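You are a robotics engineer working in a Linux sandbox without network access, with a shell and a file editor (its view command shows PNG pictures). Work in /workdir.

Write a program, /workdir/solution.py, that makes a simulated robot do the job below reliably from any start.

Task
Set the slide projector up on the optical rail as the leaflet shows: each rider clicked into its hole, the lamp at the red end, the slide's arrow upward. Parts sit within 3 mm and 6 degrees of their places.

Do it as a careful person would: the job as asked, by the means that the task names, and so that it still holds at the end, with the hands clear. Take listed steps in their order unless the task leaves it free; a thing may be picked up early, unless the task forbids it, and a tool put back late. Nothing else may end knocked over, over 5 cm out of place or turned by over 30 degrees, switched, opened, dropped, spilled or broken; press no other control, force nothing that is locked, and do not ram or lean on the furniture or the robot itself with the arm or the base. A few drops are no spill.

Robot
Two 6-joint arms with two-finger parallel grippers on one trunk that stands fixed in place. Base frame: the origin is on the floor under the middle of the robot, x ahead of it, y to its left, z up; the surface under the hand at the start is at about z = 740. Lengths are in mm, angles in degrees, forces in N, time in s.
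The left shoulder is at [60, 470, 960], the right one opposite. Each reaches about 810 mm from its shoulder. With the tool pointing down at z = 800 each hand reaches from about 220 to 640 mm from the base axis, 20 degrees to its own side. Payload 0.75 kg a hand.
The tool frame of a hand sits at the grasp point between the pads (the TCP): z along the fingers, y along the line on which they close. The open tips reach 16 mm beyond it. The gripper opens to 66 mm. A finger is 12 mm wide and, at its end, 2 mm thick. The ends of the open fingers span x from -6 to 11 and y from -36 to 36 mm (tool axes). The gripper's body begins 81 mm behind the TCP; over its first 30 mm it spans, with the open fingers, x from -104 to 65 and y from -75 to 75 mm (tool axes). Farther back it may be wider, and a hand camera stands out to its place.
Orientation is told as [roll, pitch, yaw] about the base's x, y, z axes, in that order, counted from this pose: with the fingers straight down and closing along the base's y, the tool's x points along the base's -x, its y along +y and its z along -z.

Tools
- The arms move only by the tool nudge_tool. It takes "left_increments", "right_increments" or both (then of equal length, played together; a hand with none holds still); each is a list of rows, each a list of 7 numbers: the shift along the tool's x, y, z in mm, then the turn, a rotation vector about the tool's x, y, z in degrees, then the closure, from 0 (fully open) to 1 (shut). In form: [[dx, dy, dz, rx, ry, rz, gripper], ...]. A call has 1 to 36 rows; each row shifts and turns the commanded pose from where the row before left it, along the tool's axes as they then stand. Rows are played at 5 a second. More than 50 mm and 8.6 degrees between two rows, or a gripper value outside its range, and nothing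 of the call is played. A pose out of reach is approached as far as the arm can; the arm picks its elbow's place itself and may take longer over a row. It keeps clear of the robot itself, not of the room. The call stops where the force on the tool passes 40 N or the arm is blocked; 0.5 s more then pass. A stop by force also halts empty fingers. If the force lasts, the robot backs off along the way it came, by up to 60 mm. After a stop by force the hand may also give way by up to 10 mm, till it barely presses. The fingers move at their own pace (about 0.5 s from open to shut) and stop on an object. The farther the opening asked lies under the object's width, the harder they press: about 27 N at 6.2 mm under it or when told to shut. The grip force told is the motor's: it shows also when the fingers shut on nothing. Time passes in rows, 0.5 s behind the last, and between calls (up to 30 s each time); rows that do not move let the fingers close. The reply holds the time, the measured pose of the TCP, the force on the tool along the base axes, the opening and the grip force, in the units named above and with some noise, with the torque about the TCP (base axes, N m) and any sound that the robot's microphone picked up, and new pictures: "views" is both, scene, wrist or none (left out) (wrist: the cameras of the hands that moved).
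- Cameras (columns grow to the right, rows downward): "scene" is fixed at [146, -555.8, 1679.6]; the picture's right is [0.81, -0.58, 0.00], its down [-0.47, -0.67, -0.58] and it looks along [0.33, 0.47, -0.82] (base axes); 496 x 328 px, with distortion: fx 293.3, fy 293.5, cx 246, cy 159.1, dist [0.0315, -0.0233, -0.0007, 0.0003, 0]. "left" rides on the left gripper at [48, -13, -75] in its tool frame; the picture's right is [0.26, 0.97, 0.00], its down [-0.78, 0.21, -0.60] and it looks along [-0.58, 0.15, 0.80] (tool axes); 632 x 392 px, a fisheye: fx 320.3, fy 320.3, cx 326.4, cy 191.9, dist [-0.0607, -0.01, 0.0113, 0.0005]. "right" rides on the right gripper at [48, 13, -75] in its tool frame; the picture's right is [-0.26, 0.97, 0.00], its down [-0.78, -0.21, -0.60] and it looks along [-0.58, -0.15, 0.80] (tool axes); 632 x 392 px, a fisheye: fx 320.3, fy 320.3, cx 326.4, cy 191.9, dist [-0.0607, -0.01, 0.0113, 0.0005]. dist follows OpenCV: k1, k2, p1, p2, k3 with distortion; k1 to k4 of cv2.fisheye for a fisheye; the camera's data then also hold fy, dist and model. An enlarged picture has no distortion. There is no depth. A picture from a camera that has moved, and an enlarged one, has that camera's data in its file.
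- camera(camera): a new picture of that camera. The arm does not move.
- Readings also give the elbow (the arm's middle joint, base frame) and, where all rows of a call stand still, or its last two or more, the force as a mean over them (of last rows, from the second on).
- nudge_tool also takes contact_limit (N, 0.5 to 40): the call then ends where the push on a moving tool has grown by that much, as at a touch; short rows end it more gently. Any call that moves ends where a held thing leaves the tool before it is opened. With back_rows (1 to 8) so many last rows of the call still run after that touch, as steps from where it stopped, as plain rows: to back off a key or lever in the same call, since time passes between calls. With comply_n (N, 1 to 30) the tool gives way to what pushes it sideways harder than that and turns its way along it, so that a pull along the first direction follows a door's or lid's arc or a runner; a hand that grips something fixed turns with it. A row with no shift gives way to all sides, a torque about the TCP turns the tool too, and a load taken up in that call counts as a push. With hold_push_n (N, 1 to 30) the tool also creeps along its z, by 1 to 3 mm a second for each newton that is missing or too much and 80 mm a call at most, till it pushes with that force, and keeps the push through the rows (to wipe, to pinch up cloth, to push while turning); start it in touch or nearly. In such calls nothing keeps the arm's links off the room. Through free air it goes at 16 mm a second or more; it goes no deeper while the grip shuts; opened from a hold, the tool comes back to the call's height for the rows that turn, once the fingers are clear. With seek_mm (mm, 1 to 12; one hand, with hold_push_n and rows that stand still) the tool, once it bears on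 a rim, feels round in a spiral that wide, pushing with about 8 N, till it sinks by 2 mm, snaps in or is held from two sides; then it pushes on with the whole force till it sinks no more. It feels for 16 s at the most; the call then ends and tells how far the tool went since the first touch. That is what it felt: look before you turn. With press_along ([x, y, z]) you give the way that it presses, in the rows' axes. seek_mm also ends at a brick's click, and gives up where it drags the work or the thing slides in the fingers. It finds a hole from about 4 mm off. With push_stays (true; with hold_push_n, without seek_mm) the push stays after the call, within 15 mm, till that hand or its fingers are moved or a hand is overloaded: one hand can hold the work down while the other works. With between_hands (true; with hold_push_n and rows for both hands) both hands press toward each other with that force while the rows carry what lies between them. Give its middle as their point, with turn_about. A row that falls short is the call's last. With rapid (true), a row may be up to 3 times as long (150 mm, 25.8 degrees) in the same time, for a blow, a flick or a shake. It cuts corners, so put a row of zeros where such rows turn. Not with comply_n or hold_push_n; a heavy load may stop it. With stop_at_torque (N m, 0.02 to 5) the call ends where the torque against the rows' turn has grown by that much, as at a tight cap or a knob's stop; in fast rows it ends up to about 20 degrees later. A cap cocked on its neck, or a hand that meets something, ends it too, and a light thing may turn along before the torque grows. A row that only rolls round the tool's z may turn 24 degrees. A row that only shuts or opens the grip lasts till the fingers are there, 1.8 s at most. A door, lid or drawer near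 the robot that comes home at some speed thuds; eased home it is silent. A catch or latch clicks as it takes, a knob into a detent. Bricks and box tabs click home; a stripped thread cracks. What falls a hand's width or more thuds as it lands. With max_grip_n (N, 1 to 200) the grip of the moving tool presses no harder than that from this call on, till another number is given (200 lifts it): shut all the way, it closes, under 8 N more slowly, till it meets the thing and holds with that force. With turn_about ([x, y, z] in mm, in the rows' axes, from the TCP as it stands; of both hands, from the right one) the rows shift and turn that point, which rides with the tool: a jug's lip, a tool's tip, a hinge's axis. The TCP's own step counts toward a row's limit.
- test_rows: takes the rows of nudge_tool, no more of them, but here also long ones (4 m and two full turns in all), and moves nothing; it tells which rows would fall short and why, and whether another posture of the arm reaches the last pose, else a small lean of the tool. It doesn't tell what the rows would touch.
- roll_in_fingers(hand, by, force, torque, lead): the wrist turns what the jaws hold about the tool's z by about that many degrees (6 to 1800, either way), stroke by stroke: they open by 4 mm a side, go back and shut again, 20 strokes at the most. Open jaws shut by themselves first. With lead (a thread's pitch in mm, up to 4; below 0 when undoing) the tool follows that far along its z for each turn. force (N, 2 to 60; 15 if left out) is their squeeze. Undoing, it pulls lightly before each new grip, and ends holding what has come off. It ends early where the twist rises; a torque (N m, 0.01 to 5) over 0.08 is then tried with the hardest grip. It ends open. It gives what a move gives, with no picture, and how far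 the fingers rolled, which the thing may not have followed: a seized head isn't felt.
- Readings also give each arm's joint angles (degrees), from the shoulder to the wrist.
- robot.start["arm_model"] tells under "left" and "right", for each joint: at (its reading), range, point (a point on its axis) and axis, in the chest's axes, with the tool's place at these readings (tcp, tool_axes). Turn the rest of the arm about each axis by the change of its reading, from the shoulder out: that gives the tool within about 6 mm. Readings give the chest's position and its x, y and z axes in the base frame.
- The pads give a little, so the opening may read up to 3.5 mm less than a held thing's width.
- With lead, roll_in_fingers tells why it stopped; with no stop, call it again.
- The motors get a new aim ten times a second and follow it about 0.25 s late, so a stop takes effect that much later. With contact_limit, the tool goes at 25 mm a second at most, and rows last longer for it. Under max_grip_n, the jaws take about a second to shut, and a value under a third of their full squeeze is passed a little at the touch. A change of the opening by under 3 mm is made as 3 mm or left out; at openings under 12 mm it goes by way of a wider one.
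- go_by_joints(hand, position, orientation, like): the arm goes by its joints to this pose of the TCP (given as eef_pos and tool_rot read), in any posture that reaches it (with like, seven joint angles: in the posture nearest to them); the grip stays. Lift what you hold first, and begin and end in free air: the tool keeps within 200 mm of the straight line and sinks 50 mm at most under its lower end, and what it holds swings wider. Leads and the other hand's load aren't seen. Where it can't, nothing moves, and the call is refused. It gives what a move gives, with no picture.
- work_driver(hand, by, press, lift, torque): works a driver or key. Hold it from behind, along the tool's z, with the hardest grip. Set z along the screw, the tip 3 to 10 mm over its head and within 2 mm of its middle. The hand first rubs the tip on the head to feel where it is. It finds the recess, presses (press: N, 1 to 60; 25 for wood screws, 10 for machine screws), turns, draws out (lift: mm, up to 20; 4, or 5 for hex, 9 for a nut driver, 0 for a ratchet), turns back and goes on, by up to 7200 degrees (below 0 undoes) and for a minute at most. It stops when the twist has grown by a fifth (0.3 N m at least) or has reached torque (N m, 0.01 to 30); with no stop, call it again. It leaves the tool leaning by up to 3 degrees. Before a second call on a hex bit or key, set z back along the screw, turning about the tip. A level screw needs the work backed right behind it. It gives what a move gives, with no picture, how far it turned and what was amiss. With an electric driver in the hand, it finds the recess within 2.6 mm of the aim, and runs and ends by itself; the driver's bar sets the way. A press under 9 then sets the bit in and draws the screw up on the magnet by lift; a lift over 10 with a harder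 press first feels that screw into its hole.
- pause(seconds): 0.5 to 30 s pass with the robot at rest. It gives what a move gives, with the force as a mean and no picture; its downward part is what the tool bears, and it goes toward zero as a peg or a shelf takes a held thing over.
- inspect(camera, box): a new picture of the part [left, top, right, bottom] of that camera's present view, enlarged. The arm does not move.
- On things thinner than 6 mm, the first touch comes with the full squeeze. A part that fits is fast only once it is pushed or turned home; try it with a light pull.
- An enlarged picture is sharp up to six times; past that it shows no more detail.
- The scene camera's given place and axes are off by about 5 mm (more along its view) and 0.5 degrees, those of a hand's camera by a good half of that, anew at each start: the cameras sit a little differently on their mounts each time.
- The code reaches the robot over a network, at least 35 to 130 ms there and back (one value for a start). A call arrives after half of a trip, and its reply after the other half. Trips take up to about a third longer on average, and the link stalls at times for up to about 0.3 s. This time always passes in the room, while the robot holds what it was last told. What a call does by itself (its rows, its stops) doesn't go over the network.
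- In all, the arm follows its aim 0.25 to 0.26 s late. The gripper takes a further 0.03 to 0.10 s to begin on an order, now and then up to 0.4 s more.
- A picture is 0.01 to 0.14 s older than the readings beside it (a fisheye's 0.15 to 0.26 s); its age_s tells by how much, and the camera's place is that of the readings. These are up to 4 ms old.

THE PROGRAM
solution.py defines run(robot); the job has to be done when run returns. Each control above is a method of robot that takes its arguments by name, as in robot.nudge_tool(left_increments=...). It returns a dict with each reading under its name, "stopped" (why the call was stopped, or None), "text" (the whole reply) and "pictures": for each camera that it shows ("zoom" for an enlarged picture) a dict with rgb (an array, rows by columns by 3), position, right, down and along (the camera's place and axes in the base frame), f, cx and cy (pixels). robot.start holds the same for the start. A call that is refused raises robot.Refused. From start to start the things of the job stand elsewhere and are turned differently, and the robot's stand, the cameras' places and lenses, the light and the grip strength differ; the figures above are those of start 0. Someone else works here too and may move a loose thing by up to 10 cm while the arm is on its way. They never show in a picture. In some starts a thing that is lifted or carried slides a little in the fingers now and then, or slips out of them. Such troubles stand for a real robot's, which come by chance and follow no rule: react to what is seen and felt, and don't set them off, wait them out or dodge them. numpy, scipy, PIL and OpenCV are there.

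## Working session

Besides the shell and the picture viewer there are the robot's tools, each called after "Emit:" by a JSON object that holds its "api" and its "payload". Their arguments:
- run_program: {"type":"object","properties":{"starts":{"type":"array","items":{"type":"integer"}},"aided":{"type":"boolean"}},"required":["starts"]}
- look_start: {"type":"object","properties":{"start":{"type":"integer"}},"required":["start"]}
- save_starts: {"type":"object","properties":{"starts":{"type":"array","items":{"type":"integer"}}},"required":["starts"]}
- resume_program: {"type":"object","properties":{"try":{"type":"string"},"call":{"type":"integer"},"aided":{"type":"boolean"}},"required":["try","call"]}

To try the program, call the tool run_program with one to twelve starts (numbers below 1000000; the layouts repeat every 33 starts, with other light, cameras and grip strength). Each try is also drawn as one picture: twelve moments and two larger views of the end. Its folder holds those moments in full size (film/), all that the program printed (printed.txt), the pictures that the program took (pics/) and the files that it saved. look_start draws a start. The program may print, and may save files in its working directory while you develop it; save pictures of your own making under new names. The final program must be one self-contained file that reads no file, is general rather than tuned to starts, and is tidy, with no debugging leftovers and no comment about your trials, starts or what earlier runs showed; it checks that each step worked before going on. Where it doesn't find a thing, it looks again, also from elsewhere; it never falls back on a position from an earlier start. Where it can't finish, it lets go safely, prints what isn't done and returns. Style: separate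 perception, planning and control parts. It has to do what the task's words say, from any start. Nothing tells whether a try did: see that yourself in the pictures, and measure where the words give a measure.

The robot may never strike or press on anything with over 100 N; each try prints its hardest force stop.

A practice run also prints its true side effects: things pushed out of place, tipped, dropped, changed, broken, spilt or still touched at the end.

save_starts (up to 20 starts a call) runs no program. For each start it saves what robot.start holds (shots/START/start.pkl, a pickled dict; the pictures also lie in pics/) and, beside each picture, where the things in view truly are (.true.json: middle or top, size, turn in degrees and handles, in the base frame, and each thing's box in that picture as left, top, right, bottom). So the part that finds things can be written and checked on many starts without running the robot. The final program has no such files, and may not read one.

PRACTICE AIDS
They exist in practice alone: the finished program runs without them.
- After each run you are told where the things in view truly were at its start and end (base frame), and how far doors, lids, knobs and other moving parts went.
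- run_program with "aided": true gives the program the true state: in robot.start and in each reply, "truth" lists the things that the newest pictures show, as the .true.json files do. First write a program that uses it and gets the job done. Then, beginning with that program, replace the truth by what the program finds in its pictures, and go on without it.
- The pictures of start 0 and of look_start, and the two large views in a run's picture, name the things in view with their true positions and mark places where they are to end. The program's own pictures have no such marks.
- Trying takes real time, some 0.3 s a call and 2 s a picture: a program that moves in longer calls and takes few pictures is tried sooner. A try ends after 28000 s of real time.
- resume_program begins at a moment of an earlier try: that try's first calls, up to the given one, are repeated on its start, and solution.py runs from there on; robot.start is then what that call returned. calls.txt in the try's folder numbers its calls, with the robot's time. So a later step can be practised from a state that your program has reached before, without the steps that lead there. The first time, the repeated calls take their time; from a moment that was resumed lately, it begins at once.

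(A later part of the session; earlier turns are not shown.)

```bash
cd /workdir; cat src/00*.py src/0[1-9]*.py src/1*.py
```

```text
"""Builds the slide projector on the optical rail with two soft arms."""
import itertools
from collections import Counter
from functools import cache, cached_property

import cv2
import numpy as np
from scipy.optimize import least_squares
from scipy.spatial.transform import Rotation

# =============================================================================
# Geometry (mm and degrees; a pose is a 4 x 4 matrix)
# =============================================================================

EX, EY, EZ = np.eye(3)
DOWN = np.diag([-1.0, 1.0, -1.0])


def turn(vector):
    """Rotation matrix of a rotation vector."""
    return cv2.Rodrigues(np.radians(np.asarray(vector, float)))[0]


def turn_of(matrix):
    """Rotation vector of a rotation matrix or a pose."""
    return Rotation.from_matrix(matrix[:3, :3]).as_rotvec(degrees=True)


def pose(rotation=None, position=(0, 0, 0)):
    result = np.eye(4)
    if rotation is not None:
        result[:3, :3] = rotation
    result[:3, 3] = position
    return result


def shift(x=0.0, y=0.0, z=0.0):
    return pose(None, (x, y, z))


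def spin(x=0.0, y=0.0, z=0.0):
    return pose(turn((x, y, z)))


def inverse(frame):
    return pose(frame[:3, :3].T, -frame[:3, :3].T @ frame[:3, 3])


def apply(frame, points):
    return np.asarray(points, float) @ frame[:3, :3].T + frame[:3, 3]


def step_pose(step):
    """Pose of a step: three shifts, then a rotation vector."""
    return pose(turn(step[3:]), step[:3])


def step_between(start, end):
    """The step, in the axes of start, that leads to end."""
    relative = inverse(start) @ end
    return np.r_[relative[:3, 3], turn_of(relative)]


def spread_at(frame, deviations):
    """Covariance of a step in the axes of frame, given the deviations of a step of the body that carries it."""
    carry = np.kron(np.eye(2), frame[:3, :3].T)
    carry[:3, 3:] = frame[:3, :3].T @ np.radians(np.cross(np.eye(3), frame[:3, 3])).T
    return carry @ np.diag(np.square(deviations)) @ carry.T


def blend(start, end, share):
    return start @ step_pose(share * step_between(start, end))


def length(vectors):
    return np.linalg.norm(vectors, axis=-1)


def unit(vectors):
    vectors = np.asarray(vectors, float)
    return vectors / np.maximum(length(vectors), 1e-9)[..., None]


def dot(a, b):
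    return (a * b).sum(-1)


def angle_between(a, b):
    return np.degrees(np.arccos(np.clip(dot(unit(a), unit(b)), -1, 1)))


def heading(vector):
    return np.degrees(np.arctan2(vector[1], vector[0]))


def wrap(angle):
    return (angle + 180) % 360 - 180


def swing(a, b):
    """The smallest rotation that takes direction a to direction b."""
    return turn(unit(np.cross(a, b)) * angle_between(a, b))
class Kinematics:
    """One arm's links. All methods take single poses or stacks of them."""

    LIMITS = np.array([[-170, -100, 15, -165, 14, -168], [170, 68, 174, 165, 120, 168]], float)
    COMFORT = np.array([[-170, -100, 55, -90, 32, -150], [170, 68, 135, 90, 120, 150]], float)
    TOLERANCE = np.array([1, 1, 22, 60, 14, 15], float)

    def __init__(self, model, chest):
        points = np.array(model["point"]) + chest
        self.shoulder = points[1]
        self.sense = np.sign(model["axis"][0][2])
        self.upper = length(points[3] - points[1])
        self.fore = length(points[5] - points[3])
        self.hand = length(np.add(model["tcp"], chest) - points[5])
        outward = turn(EZ * self.sense * model["at"][0])[:, 0]
        upper = points[3] - points[1]
        self.crank = heading((upper[2], upper @ outward)) - model["at"][1]

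    @staticmethod
    def _turns(axes, *angles):
        angles = np.stack(angles, -1)
        matrices = Rotation.from_euler(axes, angles.reshape(-1, len(axes)), degrees=True).as_matrix()
        return matrices.reshape(*angles.shape[:-1], 3, 3)

    def forward(self, joints):
        q = np.moveaxis(np.asarray(joints, float), -1, 0)
        upper = self._turns("ZY", self.sense * q[0], q[1] + self.crank)
        fore = self._turns("ZY", self.sense * q[0], q[1] + q[2])
        frame = np.tile(np.eye(4), (*q.shape[1:], 1, 1))
        frame[..., :3, :3] = fore @ self._turns("ZYZ", self.sense * q[3], q[4], self.sense * q[5])
        frame[..., :3, 3] = (self.shoulder + self.upper * upper[..., 2] + self.fore * fore[..., 2]
                             + self.hand * frame[..., :3, 2])
        return frame

    def jacobian(self, joints, point=(0, 0, 0)):
        """How a point of the tool shifts and turns (base axes) for a degree of each joint."""
        here, *probes = self.forward(joints + 0.01 * np.vstack([np.zeros(6), np.eye(6)]))
        return 100 * np.array([[*(apply(probe, point) - apply(here, point)), *turn_of(probe @ inverse(here))]
                               for probe in probes]).T

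    def wrist(self, frame):
        """The wrist's place, counted from the shoulder."""
        return frame[..., :3, 3] - self.hand * frame[..., :3, 2] - self.shoulder

    def pulled_in(self, frame):
        """The pose, drawn level toward the shoulder as far as it lies out of reach."""
        wrist, frame = self.wrist(frame), frame.copy()
        most = np.sqrt(np.maximum((self.upper + self.fore - 4) ** 2 - wrist[..., 2] ** 2, 0))
        frame[..., :2, 3] -= unit(wrist[..., :2]) * np.maximum(length(wrist[..., :2]) - most, 0)[..., None]
        return frame

    def solve(self, frame):
        """Joint angles with the elbow up and the wrist bent down; stretched out if the pose is too far."""
        wrist = self.wrist(frame)
        a, b, c = self.upper, self.fore, length(wrist)
        swivel = np.degrees(np.arctan2(wrist[..., 1], wrist[..., 0]))
        rise, bend = np.degrees(np.arccos(np.clip(
            [(a * a + c * c - b * b) / (2 * a * c), (c * c - a * a - b * b) / (2 * a * b)], -1, 1)))
        lean = angle_between(wrist, EZ) - rise
        rest = np.swapaxes(self._turns("ZY", swivel, lean + bend), -1, -2) @ frame[..., :3, :3]
        twist, nod, roll = np.degrees([np.arctan2(rest[..., 1, 2], rest[..., 0, 2]),
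                                       np.arccos(np.clip(rest[..., 2, 2], -1, 1)),
                                       np.arctan2(rest[..., 2, 1], -rest[..., 2, 0])])
        return np.stack([self.sense * swivel, lean - self.crank, bend + self.crank,
                         self.sense * twist, nod, self.sense * roll], -1)

    def strain(self, frame):
        """0 for a comfortable pose, growing near the arm's limits, infinite beyond them."""
        q = self.solve(frame)
        cost = np.square((q - np.clip(q, *self.COMFORT)) / self.TOLERANCE).sum(-1)
        return np.where(((q >= self.LIMITS[0]) & (q <= self.LIMITS[1])).all(-1), cost, np.inf)
# =============================================================================
# Shapes: the kit's parts as boxes, with sample points on their edges
# =============================================================================

class Shape:
    """A rigid body made of boxes (x0, x1, y0, y1, z0, z1, bevel, colour).

    Edge samples are rows of: point, tangent, the normals of the two faces that
    meet there, the bevel and the length of edge that the sample stands for.
    """

    def __init__(self, boxes, marks=(), spacing=4.0):
        self.low = np.array([box[0:6:2] for box in boxes], float).reshape(-1, 3)
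        self.high = np.array([box[1:6:2] for box in boxes], float).reshape(-1, 3)
        self.colours = [box[7] for box in boxes]
        rows = [row for index, box in enumerate(boxes) for row in self._box_edges(index, box[6], spacing)]
        self.edges = np.array(rows + [row for mark in marks for row in mark], float)

    @classmethod
    def joined(cls, pieces):
        """One shape out of several (shape, pose) that stand square to each other."""
        whole = cls([])
        corners = np.vstack([apply(frame, shape.corners) for shape, frame in pieces])
        whole.low, whole.high = corners.min(1), corners.max(1)
        whole.edges = np.vstack([np.hstack([apply(frame, shape.edges[:, :3]),
                                            shape.edges[:, 3:12] @ np.kron(np.eye(3), frame[:3, :3].T),
                                            shape.edges[:, 12:]]) for shape, frame in pieces])
        return whole

    def _colour_at(self, point):
        inside = np.flatnonzero(((point > self.low) & (point < self.high)).all(1))
        return self.colours[inside[0]] if len(inside) else None

    def _box_edges(self, index, bevel, spacing):
        middle, half = (self.low[index] + self.high[index]) / 2, (self.high[index] - self.low[index]) / 2
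        for axis, sign1, sign2 in itertools.product(range(3), (-1, 1), (-1, 1)):
            along, normal1, normal2 = np.roll(np.eye(3), -axis, 0) * [[1], [sign1], [sign2]]
            span = 2 * (half[axis] - bevel) - 1.5
            if span < 1:
                continue
            count = max(1, round(span / spacing))
            for offset in (np.arange(count) + 0.5) * span / count - span / 2:
                point = middle + half * (normal1 + normal2) + offset * along
                beside = [self._colour_at(point + 0.1 * way)
                          for way in (normal1 - normal2, normal2 - normal1, normal1 + normal2)]
                if not any(beside):
                    yield [*point, *along, *normal1, *normal2, bevel, span / count]
                elif self.colours[index] not in beside and not (beside[0] and beside[1]):
                    free = normal2 if beside[0] else normal1
                    yield [*point, *along, *free, *free, 0, span / count]

    @cached_property
    def corners(self):
        picks = np.array(list(itertools.product((0, 1), repeat=3)))
        return self.low[:, None] + picks * (self.high - self.low)[:, None]

    @cached_property
    def middle(self):
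        return (self.low.min(0) + self.high.max(0)) / 2

    @cached_property
    def radius(self):
        return length(self.corners - self.middle).max()

    @cached_property
    def skin(self):
        """Points just outside the faces, and the colour under each."""
        points, colours = [], []
        for low, high, colour in zip(self.low, self.high, self.colours):
            lines = [np.linspace(a, b, 2 * max(1, round((b - a) / 8)) + 1)[1::2] for a, b in zip(low, high)]
            for axis in range(3):
                face = list(itertools.product(*lines[:axis], (low[axis] - 0.1, high[axis] + 0.1), *lines[axis + 1:]))
                points += face
                colours += [colour] * len(face)
        outside = self.distance(np.array(points)) > 0
        return np.array(points)[outside], np.array(colours)[outside]

    def hides(self, eye, points):
        """Which points lie behind a box, seen from the eye (all in the shape's frame)."""
        rays = (points - eye)[:, None] + 1e-9
        near, far = (self.low - eye) / rays, (self.high - eye) / rays
        enter, leave = np.minimum(near, far).max(2), np.maximum(near, far).min(2)
        return ((enter < leave) & (enter < 1) & (leave > 0)).any(1)

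    def distance(self, points):
        """Distance of points from the shape; negative inside."""
        beyond = np.maximum(self.low - points[:, None], points[:, None] - self.high)
        return (length(np.maximum(beyond, 0)) + np.minimum(beyond.max(2), 0)).min(1)

    def outline(self, eye):
        """Points, tangents and lengths of the edge samples that show from the eye."""
        point, along, normal1, normal2 = (self.edges[:, i:i + 3] for i in (0, 3, 6, 9))
        bevel = self.edges[:, 12:13]
        sight = unit(eye - point)
        facing = np.sort([dot(sight, normal1), dot(sight, normal2)], axis=0)
        shows = (facing[1] > 0.03) & ((facing[0] < 0.03) | (facing[0] > 0.1))
        shows[shows] = ~self.hides(eye, (point + 0.15 * (normal1 + normal2) + 0.5 * sight)[shows])
        rim = unit(np.cross(along, sight))
        rim *= np.sign(dot(rim, normal1 + normal2))[:, None]
        outward = np.where(facing[0, :, None] < 0.03, rim, unit(normal1 + normal2))
        point = point + bevel * (outward - normal1 - normal2)
        return point[shows], along[shows], self.edges[shows, 13]


def ring(centre, normal, radius, count=12):
    """Edge samples on a circle that is drawn on a face."""
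    normal = np.asarray(normal, float)
    spokes = [turn(normal * 360 * i / count) @ np.roll(normal, 1) for i in range(count)]
    return [[*(centre + radius * spoke), *np.cross(normal, spoke), *normal, *normal, 0, 3 * radius / count]
            for spoke in spokes]


def line(start, end, normal, count):
    """Edge samples on a straight line that is drawn on a face."""
    run = np.subtract(end, start)
    return [[*(start + run * (i + 0.5) / count), *unit(run), *normal, *normal, 0, 0.8 * length(run) / count]
            for i in range(count)]
def block(x, y, z0, z1, bevel, colour, at=0.0):
    """A box that is centred on the z axis, or lies off it along x."""
    return (at - x, at + x, -y, y, z0, z1, bevel, colour)


def collar(x, y, hole_x, hole_y, z0, z1, bevel, colour):
    """Four boxes around a hole."""
    return [(*span, z0, z1, bevel, colour) for span in (
        (-x, x, hole_y, y), (-x, x, -y, -hole_y), (hole_x, x, -hole_y, hole_y), (-x, -hole_x, -hole_y, hole_y))]


def slot_frame(at):
    """The bar and the two grooved posts that take a mount."""
    boxes = [block(7, 30, 34, 42, 0.5, "black", at)]
    for side in (-1, 1):
        boxes.append((at - 7, at + 7, *sorted((25.3 * side, 30 * side)), 42, 76, 0.5, "black"))
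        boxes += [(at + x0, at + x1, *sorted((21 * side, 25.3 * side)), 42, 75, 0, "black")
                  for x0, x1 in ((-7, -3.35), (3.35, 7))]
    return boxes


def mount_shape(colour):
    return Shape([block(3, 24.75, 2, 48, 0.5, colour), block(3, 23, 0.25, 49.75, 0.5, colour)],
                 [ring((3 * side, 0, 25), EX * side, 18.5, 20) for side in (-1, 1)])


HOLES = (-134.5, -69.5, -17.5, 45.5, 143.5)
PEG = [block(5, 5, 2.2, 34, 0, "steel"), block(3.8, 3.8, 0, 2.2, 0, "steel")]
RAIL_SHAPE = Shape(
    [(-164.5, -160, -15, 15, 12, 34, 0, "red"), (-160, 164.5, -15, 15, 12, 34, 0, "steel")]
    + [block(16, 60, 0, 12, 2.2, "black", at) for at in (-119.5, 120.5)],
    [ring((x, 0, 34), EZ, 2.8, 8) for x in HOLES], spacing=7)
RIDER_SHAPE = Shape(
    collar(16, 22, 5.2, 5.2, 18, 38, 0.5, "grey") + [block(16, 22, 12, 18, 0.5, "grey")]
    + [(-16, 16, y0, y1, 2, 12, 0, "grey") for y0, y1 in ((-22, -15.3), (15.3, 22))],
    [line((16 * side, -20, 18), (16 * side, 20, 18), EX * side, 7) for side in (-1, 1)]
    + [line((-14, 22 * side, z), (14, 22 * side, z), EY * side, 5) for side in (-1, 1) for z in (12, 18)])
HOLDER_SHAPE = Shape(slot_frame(0) + PEG)
LAMP_SHAPE = Shape(slot_frame(21) + PEG + [block(20, 25, 34, 92, 3, "green", -6)], [ring((14.2, 0, 67), EX, 16, 20)])
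SCREEN_SHAPE = Shape([block(6, 14, 34, 46, 0.7, "black"), block(2, 45, 40, 112, 0.7, "white")] + PEG)
SOCKET_SHAPE = Shape(collar(14, 14, 5.3, 5.3, 0, 18, 0.3, "wood"))
STAND_SHAPE = Shape([block(11, 31.4, 0, 14, 0.3, "wood")])


class Pinch:
    """A place for the fingers on a part: the axis they close along, the point between them, their gap, and a cost."""

    def __init__(self, axis, point, width, cost=0.0):
        self.axis, self.point, self.width, self.cost = axis, point, width, cost


class Kind:
    """A sort of part.

    entry is how far it slides from its first touch to its seat, sides are the directions in which
    it can lie stably, and twins the turns that leave it the same. It is held by one of its pinches,
    and pressed down with the fingertips on its crown. On the boards it stands in its fixture.
    """

    def __init__(self, name, shape, colour, entry, sides, twins, pinches, crown=None, fixture=None):
        self.name, self.shape, self.colour, self.entry = name, shape, colour, entry
        self.sides, self.twins, self.pinches, self.crown, self.fixture = sides, twins, pinches, crown, fixture


def mount_kind(name, colour):
    pinches = [Pinch(quarter[:3, 1], apply(quarter, (x, 0, 42)), 50, abs(x) / 8)
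               for quarter in QUARTERS for x in (-4, 0, 4)]
    return Kind(name, mount_shape(colour), colour, 34, [EX, -EX], [a @ b for a in QUARTERS for b in HALF_TURNS],
                pinches, Pinch(EY, (0, 0, 50), 30), STAND_SHAPE)


HALF_TURNS = [spin(), spin(z=180)]
QUARTERS = [shift(z=25) @ spin(x=angle) @ shift(z=-25) for angle in (0, 90, 180, 270)]
RAIL = Kind("rail", RAIL_SHAPE, "red", 0, [], [spin()],
            [Pinch(EY, (x, 0, 21), 30, (x / 40) ** 2) for x in (-80, -40, 0, 40, 80)])
RIDER = Kind("rider", RIDER_SHAPE, "grey", 12, [-EZ, EX, -EX, EY, -EY], HALF_TURNS,
             [Pinch(EY, (0, 0, 26), 44, 0.1), Pinch(EX, (0, 0, 26), 32)], Pinch(EX, (0, 0, 38), 19))
LAMP = Kind("lamp", LAMP_SHAPE, "green", 20, [-EX, EZ], [spin()],
            [Pinch(EY, (x, 0, z), 50, cost) for x, z, cost in ((-4, 62, 0), (-4, 75, 0.1), (3, 83, 0.4), (-14, 50, 0.4))]
            + [Pinch(EY, (21, 0, 58), 60, 1.5), Pinch(EX, (-6, 0, 83), 40, 0.6)]
            + [Pinch(EX, (-6, y, 83), 40, 0.8) for y in (-14, 14)] + [Pinch(EX, (1, y, 40), 54, 1.2) for y in (-18, 18)]
            + [Pinch(EZ, (3, y, 63), 58, 1.8) for y in (-17, 17)], Pinch(EY, (0, 0, 92), 16))
HOLDER = Kind("holder", HOLDER_SHAPE, "black", 20, [EX, -EX], HALF_TURNS,
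              [Pinch(EX, (0, 0, 39), 14), Pinch(EY, (0, 0, 55), 60, 2)]
              + [Pinch(EY, (0, y, 64), 9, 1.2) for y in (-25.5, 25.5)], Pinch(EY, (0, 0, 76), 53), SOCKET_SHAPE)
SCREEN = Kind("screen", SCREEN_SHAPE, "white", 20, [EX, -EX], HALF_TURNS,
              [Pinch(EX, (0, 0, 78), 4), Pinch(EY, (0, 0, 27), 10, 1)], Pinch(EY, (0, 0, 112), 16), SOCKET_SHAPE)
FILTER = mount_kind("yellow filter", "yellow")
CONDENSER = mount_kind("blue lens", "blue")
SLIDE = mount_kind("slide", "orange")
OBJECTIVE = mount_kind("red lens", "red")
# The gripper. A finger's corners are (x, distance outward from its pad, z) in the tool frame.
FULL_OPENING = 66.0
PAD, FINGERTIP = np.array([[3.3, 0, 12], [3.3, 0, 16]])
FINGER_HULLS = (
    np.array([(8.1, 0, 16), (-1.5, 0, 16), (8.1, 2.4, 16), (-1.5, 2.4, 16),
              (18.9, 5, -36), (18.9, 23.6, -36), (-28.5, 7.3, -60), (-28.5, 30, -60)]),
    np.array([(x, y, z) for x, z in ((19, -36), (25, -44), (26, -53), (20, -70), (-30, -70)) for y in (6, 31)]),
)


def finger_points(points, side, opening):
    return (np.asarray(points, float) + [0, opening / 2, 0]) * [1, side, 1]


def finger_outline(opening):
    """The straight edges of both fingers that a hand camera sees against the background."""
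    edges = [((6, 0, 16), (0, 0, 16), 8), ((-3, 0.35, 11.8), (-25, 6.35, -50), 15),
             ((8.5, 3.25, 14), (16.65, 19.1, -25), 11)]
    return Shape([], [line(*finger_points([start, end], side, opening), -EZ, count)
                      for start, end, count in edges for side in (-1, 1)])


def finger_skin(depths, opening, count, margin=0.0):
    """Points on the inner and outer faces of both fingers, at these distances from their tips."""
    points = [(x, y, 16 - depth) for depth in depths for y in (0.096 * depth, min(2.4 + 0.41 * depth, 31))
              for x in np.linspace(-1.5 - 0.355 * depth - margin, 8.1 + 0.22 * depth + margin, count)]
    return np.vstack([finger_points(points, side, opening) for side in (-1, 1)])


def gripper_skin(opening):
    """Points all over the fingers, the gripper's body and the wrist."""
    body = [(x, y, -81) for x in np.linspace(-104, 65, 8) for y in np.linspace(-75, 75, 7)]
    rear = [(x, y, -125) for x in (-104, -20, 65) for y in (-75, 0, 75)]
    wrist = [(x, y, -215) for x in (-45, 45) for y in (-45, 45)]
    return np.vstack([finger_skin((0, 8, 17, 27, 40, 55, 70), opening, 3), body, rear, wrist])


def opening_for(width):
    return min(width + 16, FULL_OPENING)
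```

```bash
cd /workdir; cat src/20*.py src/25*.py
```

```text
# =============================================================================
# Perception: pictures, and shapes fitted to their edges
# =============================================================================

class Picture:
    """A camera picture. All poses that go with it are told in the camera's frame."""

    DIRECTIONS = 12

    def __init__(self, data):
        self.rgb = np.asarray(data["rgb"])
        self.size = np.array(self.rgb.shape[1::-1])
        self.focal = float(data["f"])
        self.centre = np.array([data["cx"], data["cy"]], float)
        self.fisheye = np.asarray(data["dist"], float) if data.get("model") == "fisheye" else None
        self.usable = np.zeros(self.rgb.shape[:2], np.uint8)
        self.usable[3:-3, 3:-3] = 1
        if self.fisheye is not None:
            rows, columns = np.indices(self.usable.shape)
            self.usable[np.hypot(columns - self.centre[0], rows - self.centre[1]) > 0.97 * self.focal] = 0

    def _bend(self, angle):
        return angle * np.polyval([*self.fisheye[::-1], 1], angle ** 2)

    def project(self, points):
        points = np.asarray(points, float)
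        if self.fisheye is None:
            scale = 1 / np.maximum(points[..., 2], 1.0)
        else:
            aside = np.maximum(length(points[..., :2]), 1e-9)
            scale = self._bend(np.minimum(np.arctan2(aside, points[..., 2]), 1.6)) / aside
        return self.centre + self.focal * points[..., :2] * scale[..., None]

    def rays(self, pixels):
        flat = (np.asarray(pixels, float) - self.centre) / self.focal
        aside = np.maximum(length(flat), 1e-9)[..., None]
        angle = np.arctan(aside)
        if self.fisheye is not None:
            for _ in range(8):
                angle = angle + aside - self._bend(angle)
        return np.concatenate([flat / aside * np.sin(angle), np.cos(angle)], -1)

    def sees(self, pixels):
        spots = np.clip(np.rint(pixels), 0, self.size - 1).astype(int)
        return self.usable[spots[..., 1], spots[..., 0]] > 0

    def cover(self, points, margin):
        """Takes the convex outline of these points out of the usable area."""
        hull = cv2.convexHull(np.clip(self.project(points), -2e4, 2e4).astype(np.int32))
        cv2.fillConvexPoly(self.usable, hull, 0)
        cv2.polylines(self.usable, [hull], True, 0, max(1, round(2 * np.radians(margin) * self.focal)))

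    def shrunk(self, focal):
        """The same picture with at most this focal length."""
        factor = min(1.0, focal / self.focal)
        if factor > 0.75:
            return self
        size = np.rint(self.size * factor).astype(int)
        factor = size[0] / self.size[0]
        small = Picture({"rgb": cv2.resize(self.rgb, size, interpolation=cv2.INTER_AREA), "f": self.focal * factor,
                         **dict(zip(("cx", "cy"), (self.centre + 0.5) * factor - 0.5))})
        small.fisheye = self.fisheye
        small.usable &= cv2.erode(cv2.resize(self.usable, size, interpolation=cv2.INTER_NEAREST_EXACT), None)
        return small

    @cached_property
    def colours(self):
        """Log brightness, red over green, and green over blue."""
        mix = np.array([[0.3, 0.5, 0.2], [1, -1, 0], [0, 1, -1]], np.float32)
        return np.log(cv2.GaussianBlur(self.rgb.astype(np.float32), (0, 0), 0.7) + 10) @ mix.T

    def sample(self, image, points):
        """The image's values at these points, and which of them are in view."""
        pixels = self.project(points)
        spots = np.clip(np.rint(pixels), 0, self.size - 1).astype(int)
        return image[spots[..., 1], spots[..., 0]], self.sees(pixels)

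    @cached_property
    def tones(self):
        """Log brightness and two colour contrasts, in which edges are measured."""
        mix = np.array([[0.3, 0.5, 0.2], [1.2, -1.2, 0], [0.5, 0.5, -1.0]], np.float32)
        return cv2.GaussianBlur(np.log(self.rgb.astype(np.float32) + 25) @ mix.T, (0, 0), 0.7)

    @cached_property
    def edge_maps(self):
        """For each edge direction, how near each pixel lies to such an edge (half size)."""
        smooth = cv2.GaussianBlur(self.tones, (0, 0), 0.6)
        gx, gy = (cv2.Sobel(smooth, cv2.CV_32F, *order) / 8 for order in ((1, 0), (0, 1)))
        xx, yy, xy = dot(gx, gx), dot(gy, gy), dot(gx, gy)
        strength, angle = np.sqrt(np.hypot(xx - yy, 2 * xy)), np.arctan2(2 * xy, xx - yy) / 2
        rows, columns = np.indices(angle.shape, np.float32)
        across = [cv2.remap(strength, columns + k * np.cos(angle), rows + k * np.sin(angle), cv2.INTER_LINEAR)
                  for k in (-1, 1, -4, 4)]
        ridge = np.maximum(strength - np.minimum(*across[2:]) - np.median(strength), 0)
        ridge = ridge / (ridge + 0.008) * (strength >= np.maximum(*across[:2])) * self.usable
        maps = []
        for index in range(self.DIRECTIONS):
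            aligned = ridge * np.clip(2 * np.cos(angle - np.float32(np.pi * index / self.DIRECTIONS)) ** 24, 0, 1)
            thick = cv2.dilate(aligned, np.ones((3, 3), np.uint8))
            maps.append(cv2.GaussianBlur(thick, (0, 0), 1.3)[::2, ::2])
        return np.array(maps)

    def crossings(self, pixels, normals, spans, reach):
        """Offsets and weights of the edges that cross each sample's normal."""
        offsets = np.arange(-reach - 5, reach + 6, dtype=float)
        tangents = normals[:, ::-1] * [-1, 1] * np.clip(spans, 2, 24)[:, None]
        grid = (pixels[:, None, None] + offsets[:, None] * normals[:, None, None]
                + np.linspace(-0.45, 0.45, 7)[:, None, None] * tangents[:, None, None]).astype(np.float32)
        profile = cv2.remap(self.tones, grid.reshape(len(pixels), -1, 2), None, cv2.INTER_LINEAR,
                            borderMode=cv2.BORDER_REPLICATE).reshape(*grid.shape[:3], 3).mean(1)
        slope = (profile[:, 5:-3] - profile[:, 3:-5]) / 2 - (profile[:, 8:] - profile[:, :-8]) / 16
        strength = length(slope) * (dot(slope, profile[:, 5:-3] - profile[:, 3:-5]) > 0)
        strength = np.minimum(strength, length(profile[:, 5:-3] - profile[:, 3:-5]) / 2)
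        before, here, after = strength[:, :-2], strength[:, 1:-1], strength[:, 2:]
        places = offsets[5:-5] + 0.5 * (after - before) / np.maximum(2 * here - before - after, 1e-6)
        peaks = np.maximum(here - 1.5 * np.median(here), 0) * ((here > before) & (here >= after))
        peaks *= self.sees(grid[:, 3, 5:-5])
        best = np.argsort(-peaks, axis=1)[:, :4]
        peaks = np.take_along_axis(peaks, best, 1)
        weights = peaks / (peaks + 0.006) * np.sqrt(peaks / (peaks[:, :1] + 1e-9))
        return np.clip(np.take_along_axis(places, best, 1), -99, 99), weights


class Fit:
    """A shape's fitted pose, the share of its edges that were found there, and how sure the pose is."""

    def __init__(self, frame, support=0.0, count=0, information=None):
        self.frame, self.support, self.count = frame, support, count
        self.information = np.zeros((6, 6)) if information is None else information


def visible_edges(picture, shape, frame, others=()):
    """Points (shape's frame), pixels, normals and pixel lengths of the edge samples in view."""
    points, tangents, spans = shape.outline(inverse(frame)[:3, 3])
    seen = apply(frame, points)
    pixels = picture.project(seen)
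    run = picture.project(seen + 0.1 * tangents @ frame[:3, :3].T) - pixels
    keep = picture.sees(pixels) & (length(run) * length(seen) > 0.02 * picture.focal)
    for other, other_frame in others:
        back = inverse(other_frame)
        keep[keep] = ~other.hides(back[:3, 3], apply(back, 0.985 * seen[keep]))
    return points[keep], pixels[keep], unit(run[keep])[:, ::-1] * [1, -1], (10 * length(run) * spans)[keep]


def search_shape(picture, shape, frames, reach, others=(), keep=3):
    """Slides each pose over the picture by up to reach degrees.

    Gives the best matches: score, pose tried, and the slide as a rotation about the camera.
    """
    span = int(np.radians(reach) * picture.focal / 2) + 1
    maps = np.pad(picture.edge_maps, ((0, 0), (span, span), (span, span)))
    windows = np.lib.stride_tricks.sliding_window_view(maps, (2 * span + 1,) * 2, (1, 2))
    found = []
    for frame in frames:
        points, pixels, normals, _ = visible_edges(picture, shape, frame, others)
        if len(points) < 10:
            continue
        spots = np.rint(pixels / 2).astype(int)
        directions = np.rint(np.arctan2(normals[:, 1], normals[:, 0]) / np.pi * picture.DIRECTIONS).astype(int)
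        scores = windows[directions % picture.DIRECTIONS, spots[:, 1], spots[:, 0]].sum(0) / (len(points) + 10)
        for _ in range(min(keep, 1 + 4 // len(frames))):
            row, column = np.unravel_index(scores.argmax(), scores.shape)
            found.append((float(scores[row, column]), frame, pixels.mean(0), 2.0 * (np.array([column, row]) - span)))
            scores[max(row - 2, 0):row + 3, max(column - 2, 0):column + 3] = 0
    found.sort(key=lambda entry: -entry[0])
    return [(score, frame, swing(*picture.rays([middle, middle + slide])))
            for score, frame, middle, slide in found[:keep]]


def fit_shape(pictures, shape, frame, spread, others=(), reach=3.0, expected=None):
    """Pulls a pose onto the pictures' edges, which lie up to reach mm away.

    spread tells how far the pose may lie from the expected one: six deviations
    or a covariance, for a step in the shape's axes.
    """
    expected = frame if expected is None else expected
    spread = np.asarray(spread, float)
    prior = np.linalg.inv(spread) if spread.ndim == 2 else np.diag(spread ** -2.0)
    result = Fit(frame)
    for width in (reach, reach / 2, reach / 4, 0.5, 0.0):
        tracks = []
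        for picture in pictures:
            points, pixels, normals, spans = visible_edges(picture, shape, frame, others)
            if len(points) >= 4:
                blur = max(0.6 + picture.focal / 2500, 0.5 * width * picture.focal / length(apply(frame, points)).mean())
                places, weights = picture.crossings(pixels, normals, spans, int(2.2 * blur) + 3)
                tracks.append((picture, points, normals, dot(pixels, normals)[:, None] + places, weights, blur))
        if not tracks:
            return result
        for _ in range(3):
            information, pull, support = np.zeros((6, 6)), np.zeros(6), []
            for picture, points, normals, places, weights, blur in tracks:
                probes = apply(frame, points[:, None] + 0.01 * np.vstack([np.zeros(3), np.eye(3)]))
                along = dot(picture.project(probes), normals[:, None])
                slope = (along[:, 1:] - along[:, :1]) / 0.01
                jacobian = np.hstack([slope, np.radians(np.cross(points, slope))])
                misses = places - along[:, :1]
                match = weights * np.exp(-0.5 * (misses / blur) ** 2)
                share = match / (match.sum(1, keepdims=True) + 0.2)
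                information += (jacobian.T * share.sum(1)) @ jacobian / (2 * blur ** 2)
                pull += jacobian.T @ dot(share, misses) / (2 * blur ** 2)
                support.append(1.2 * share.sum(1))
            frame = frame @ step_pose(np.linalg.solve(information + prior,
                                                      pull + prior @ step_between(frame, expected)))
        support = np.concatenate(support)
        result = Fit(frame, support.mean(), len(support), information)
    return result


def camera_pose(data):
    axes = np.array([data["right"], data["down"], data["along"]], float).T
    return pose(turn(turn_of(axes)), data["position"])


def find_camera_mount(picture, nominal, opening):
    """Where a hand camera truly sits in the tool frame, told by its view of the fingers."""
    fingers, tool = finger_outline(opening), inverse(nominal)
    tries = [shift(*unit(tool[:3, 3]) * depth) @ tool for depth in range(-9, 10, 3)]
    fits = [fit_shape([picture], fingers, pose(tool[:3, :3], slide @ frame[:3, 3]), [5, 5, 5, 0.3, 0.3, 0.3],
                      reach=2, expected=tool) for _, frame, slide in search_shape(picture, fingers, tries, 6)]
    best = max(fits, key=lambda fit: fit.support)
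    return inverse(best.frame) if best.support > 0.7 else None


def cover_fingers(picture, mount, opening):
    for hull, side in itertools.product(FINGER_HULLS, (-1, 1)):
        picture.cover(apply(inverse(mount), np.vstack([finger_points(hull, side, opening + give)
                                                       for give in (0, 1.5)])), 0.6)
class View(Picture):
    """A picture of a hand camera, with the arm's posture at that moment."""

    def __init__(self, data, eye):
        super().__init__(data)
        self.eye, self.joints = eye, eye.arm.joints
        cover_fingers(self, eye.mount, eye.arm.opening)

    @property
    def camera(self):
        return self.eye.arm.links.forward(self.joints + self.eye.arm.offsets) @ self.eye.mount

    def colours_at(self, points):
        """The colours at these points (base frame), counted from the table's, and which are in view."""
        colours, seen = self.sample(self.colours, apply(inverse(self.camera), points))
        return colours - self.eye.grey, seen

    def match(self, shape, frame, spread, others=()):
        """Fits a shape that is expected at this pose; poses are told in the base frame."""
        camera = self.camera
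        back = inverse(camera)
        expected, others = back @ frame, [(other, back @ other_frame) for other, other_frame in others]
        spread = np.diag(np.square(spread)) if np.ndim(spread) == 1 else spread
        middle = apply(expected, shape.middle)
        aside = (np.eye(3) - np.outer(unit(middle), unit(middle))) @ expected[:3, :3] @ np.hstack(
            [np.eye(3), np.radians(np.cross(np.eye(3), shape.middle)).T])
        gain = spread @ aside.T @ np.linalg.inv(aside @ spread @ aside.T + 0.1 * np.eye(3))
        scale = np.repeat([1, np.radians(shape.radius)], 3)
        sizes, ways = np.linalg.eigh((spread - gain @ aside @ spread) * np.outer(scale, scale))
        counts = [min(int(np.sqrt(size) * 0.7), most) for size, most in zip(sizes[4:], (1, 4))]
        tries = [expected @ step_pose(ways[:, 4:] @ (np.sqrt(sizes[4:]) * steps * 2.5 / np.add(counts, 0.7)) / scale)
                 for steps in itertools.product(*(range(-count, count + 1) for count in counts))]
        reach = np.degrees(np.arctan2(2.2 * np.sqrt(np.trace(aside @ spread @ aside.T)), length(middle)))
        starts = [expected]
        for _, tried, slide in search_shape(self.shrunk(1.6 * length(middle)), shape, tries, min(reach, 12), others):
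            spot = apply(tried, shape.middle)
            starts.append(tried @ step_pose(gain @ (slide @ spot - spot)))
        fits = [fit_shape([self], shape, start, spread, others, length(middle) / 70, expected) for start in starts]
        steps = [step_between(expected, fit.frame) for fit in fits]
        best = fits[np.argmax([fit.support * fit.count / (fit.count + 6) - 0.003 * step @ np.linalg.solve(spread, step)
                               for fit, step in zip(fits, steps)])]
        best.frame = camera @ best.frame
        return best


class Eye:
    """The camera on one hand."""

    def __init__(self, arm):
        self.arm = arm
        data = arm.link.robot.start["pictures"][arm.name]
        self.lens = Picture(data)
        nominal = inverse(arm.read_pose) @ camera_pose(data)
        found = find_camera_mount(self.lens, nominal, arm.opening)
        self.mount = nominal if found is None else found
        self.grey = np.array([5.0, 0.0, 0.0])

    @property
    def pose(self):
        return self.arm.pose @ self.mount

    def glance(self):
        return View(self.arm.link.call("camera", camera=self.arm.name)["pictures"][self.arm.name], self)

    def study(self, points, margin):
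        """An enlarged picture of these points with a margin in mm."""
        seen = apply(inverse(self.pose), np.reshape(points, (-1, 3)))
        pixels = np.clip(self.lens.project(seen), 0, self.lens.size)
        half = np.ptp(pixels, axis=0).max() / 2 + margin * self.lens.focal / length(seen).mean()
        half = np.clip(half, 50, self.lens.size.min() / 2)
        middle = np.clip((pixels.min(0) + pixels.max(0)) / 2, half, self.lens.size - half)
        box = np.rint([*(middle - half), *(middle + half)]).astype(int).tolist()
        return View(self.arm.link.call("inspect", camera=self.arm.name, box=box)["pictures"]["zoom"], self)


class Landmark:
    """Something that stands level and still, a known height above the table."""

    def __init__(self, frame, level):
        self.place = np.array([*frame[:2, 3], heading(frame[:3, 0])])
        self.level = level

    def frame(self, table, place=None):
        x, y, yaw = self.place if place is None else place
        return pose(turn(EZ * yaw), (x, y, table + self.level))


class Calibration:
    """Finds the joints' offsets and the table's height from sightings of landmarks."""

    OFFSET_SPREAD = np.array([1.5, 1, 1, 3, 3, 3])
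    CAMERA_SPREAD = [0.6, 0.6, 0.6, 0.2, 0.2, 0.2]
    TABLE, TABLE_SPREAD = 740.0, 2.0

    def __init__(self, arms):
        self.arms, self.sightings, self.table = arms, [], self.TABLE

    def add(self, view, landmark, fit):
        seen = inverse(view.camera) @ fit.frame
        spread = 4 * np.linalg.inv(fit.information + 0.01 * np.eye(6)) + spread_at(seen, self.CAMERA_SPREAD)
        self.sightings.append((view.eye, view.joints, landmark, seen, np.linalg.inv(np.linalg.cholesky(spread))))
        self.solve()

    def solve(self):
        landmarks = list(dict.fromkeys(sighting[2] for sighting in self.sightings))

        def split(values):
            return (dict(zip(self.arms, values[:12].reshape(2, 6))), values[12],
                    dict(zip(landmarks, values[13:].reshape(-1, 3))))

        def misses(values):
            offsets, table, places = split(values)
            rows = [values[:12] / np.tile(self.OFFSET_SPREAD, 2), [(table - self.TABLE) / self.TABLE_SPREAD]]
            for eye, joints, landmark, seen, weight in self.sightings:
                camera = eye.arm.links.forward(joints + offsets[eye.arm]) @ eye.mount
                miss = weight @ step_between(camera @ seen, landmark.frame(table, places[landmark]))
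                rows.append(miss / (1 + miss @ miss / 30) ** 0.25)
            return np.concatenate(rows)

        start = np.concatenate([*(arm.offsets for arm in self.arms), [self.table], *(mark.place for mark in landmarks)])
        offsets, self.table, places = split(least_squares(misses, start, max_nfev=12, ftol=1e-3).x)
        for arm in self.arms:
            arm.offsets = offsets[arm]
        for landmark in landmarks:
            landmark.place = places[landmark]
```

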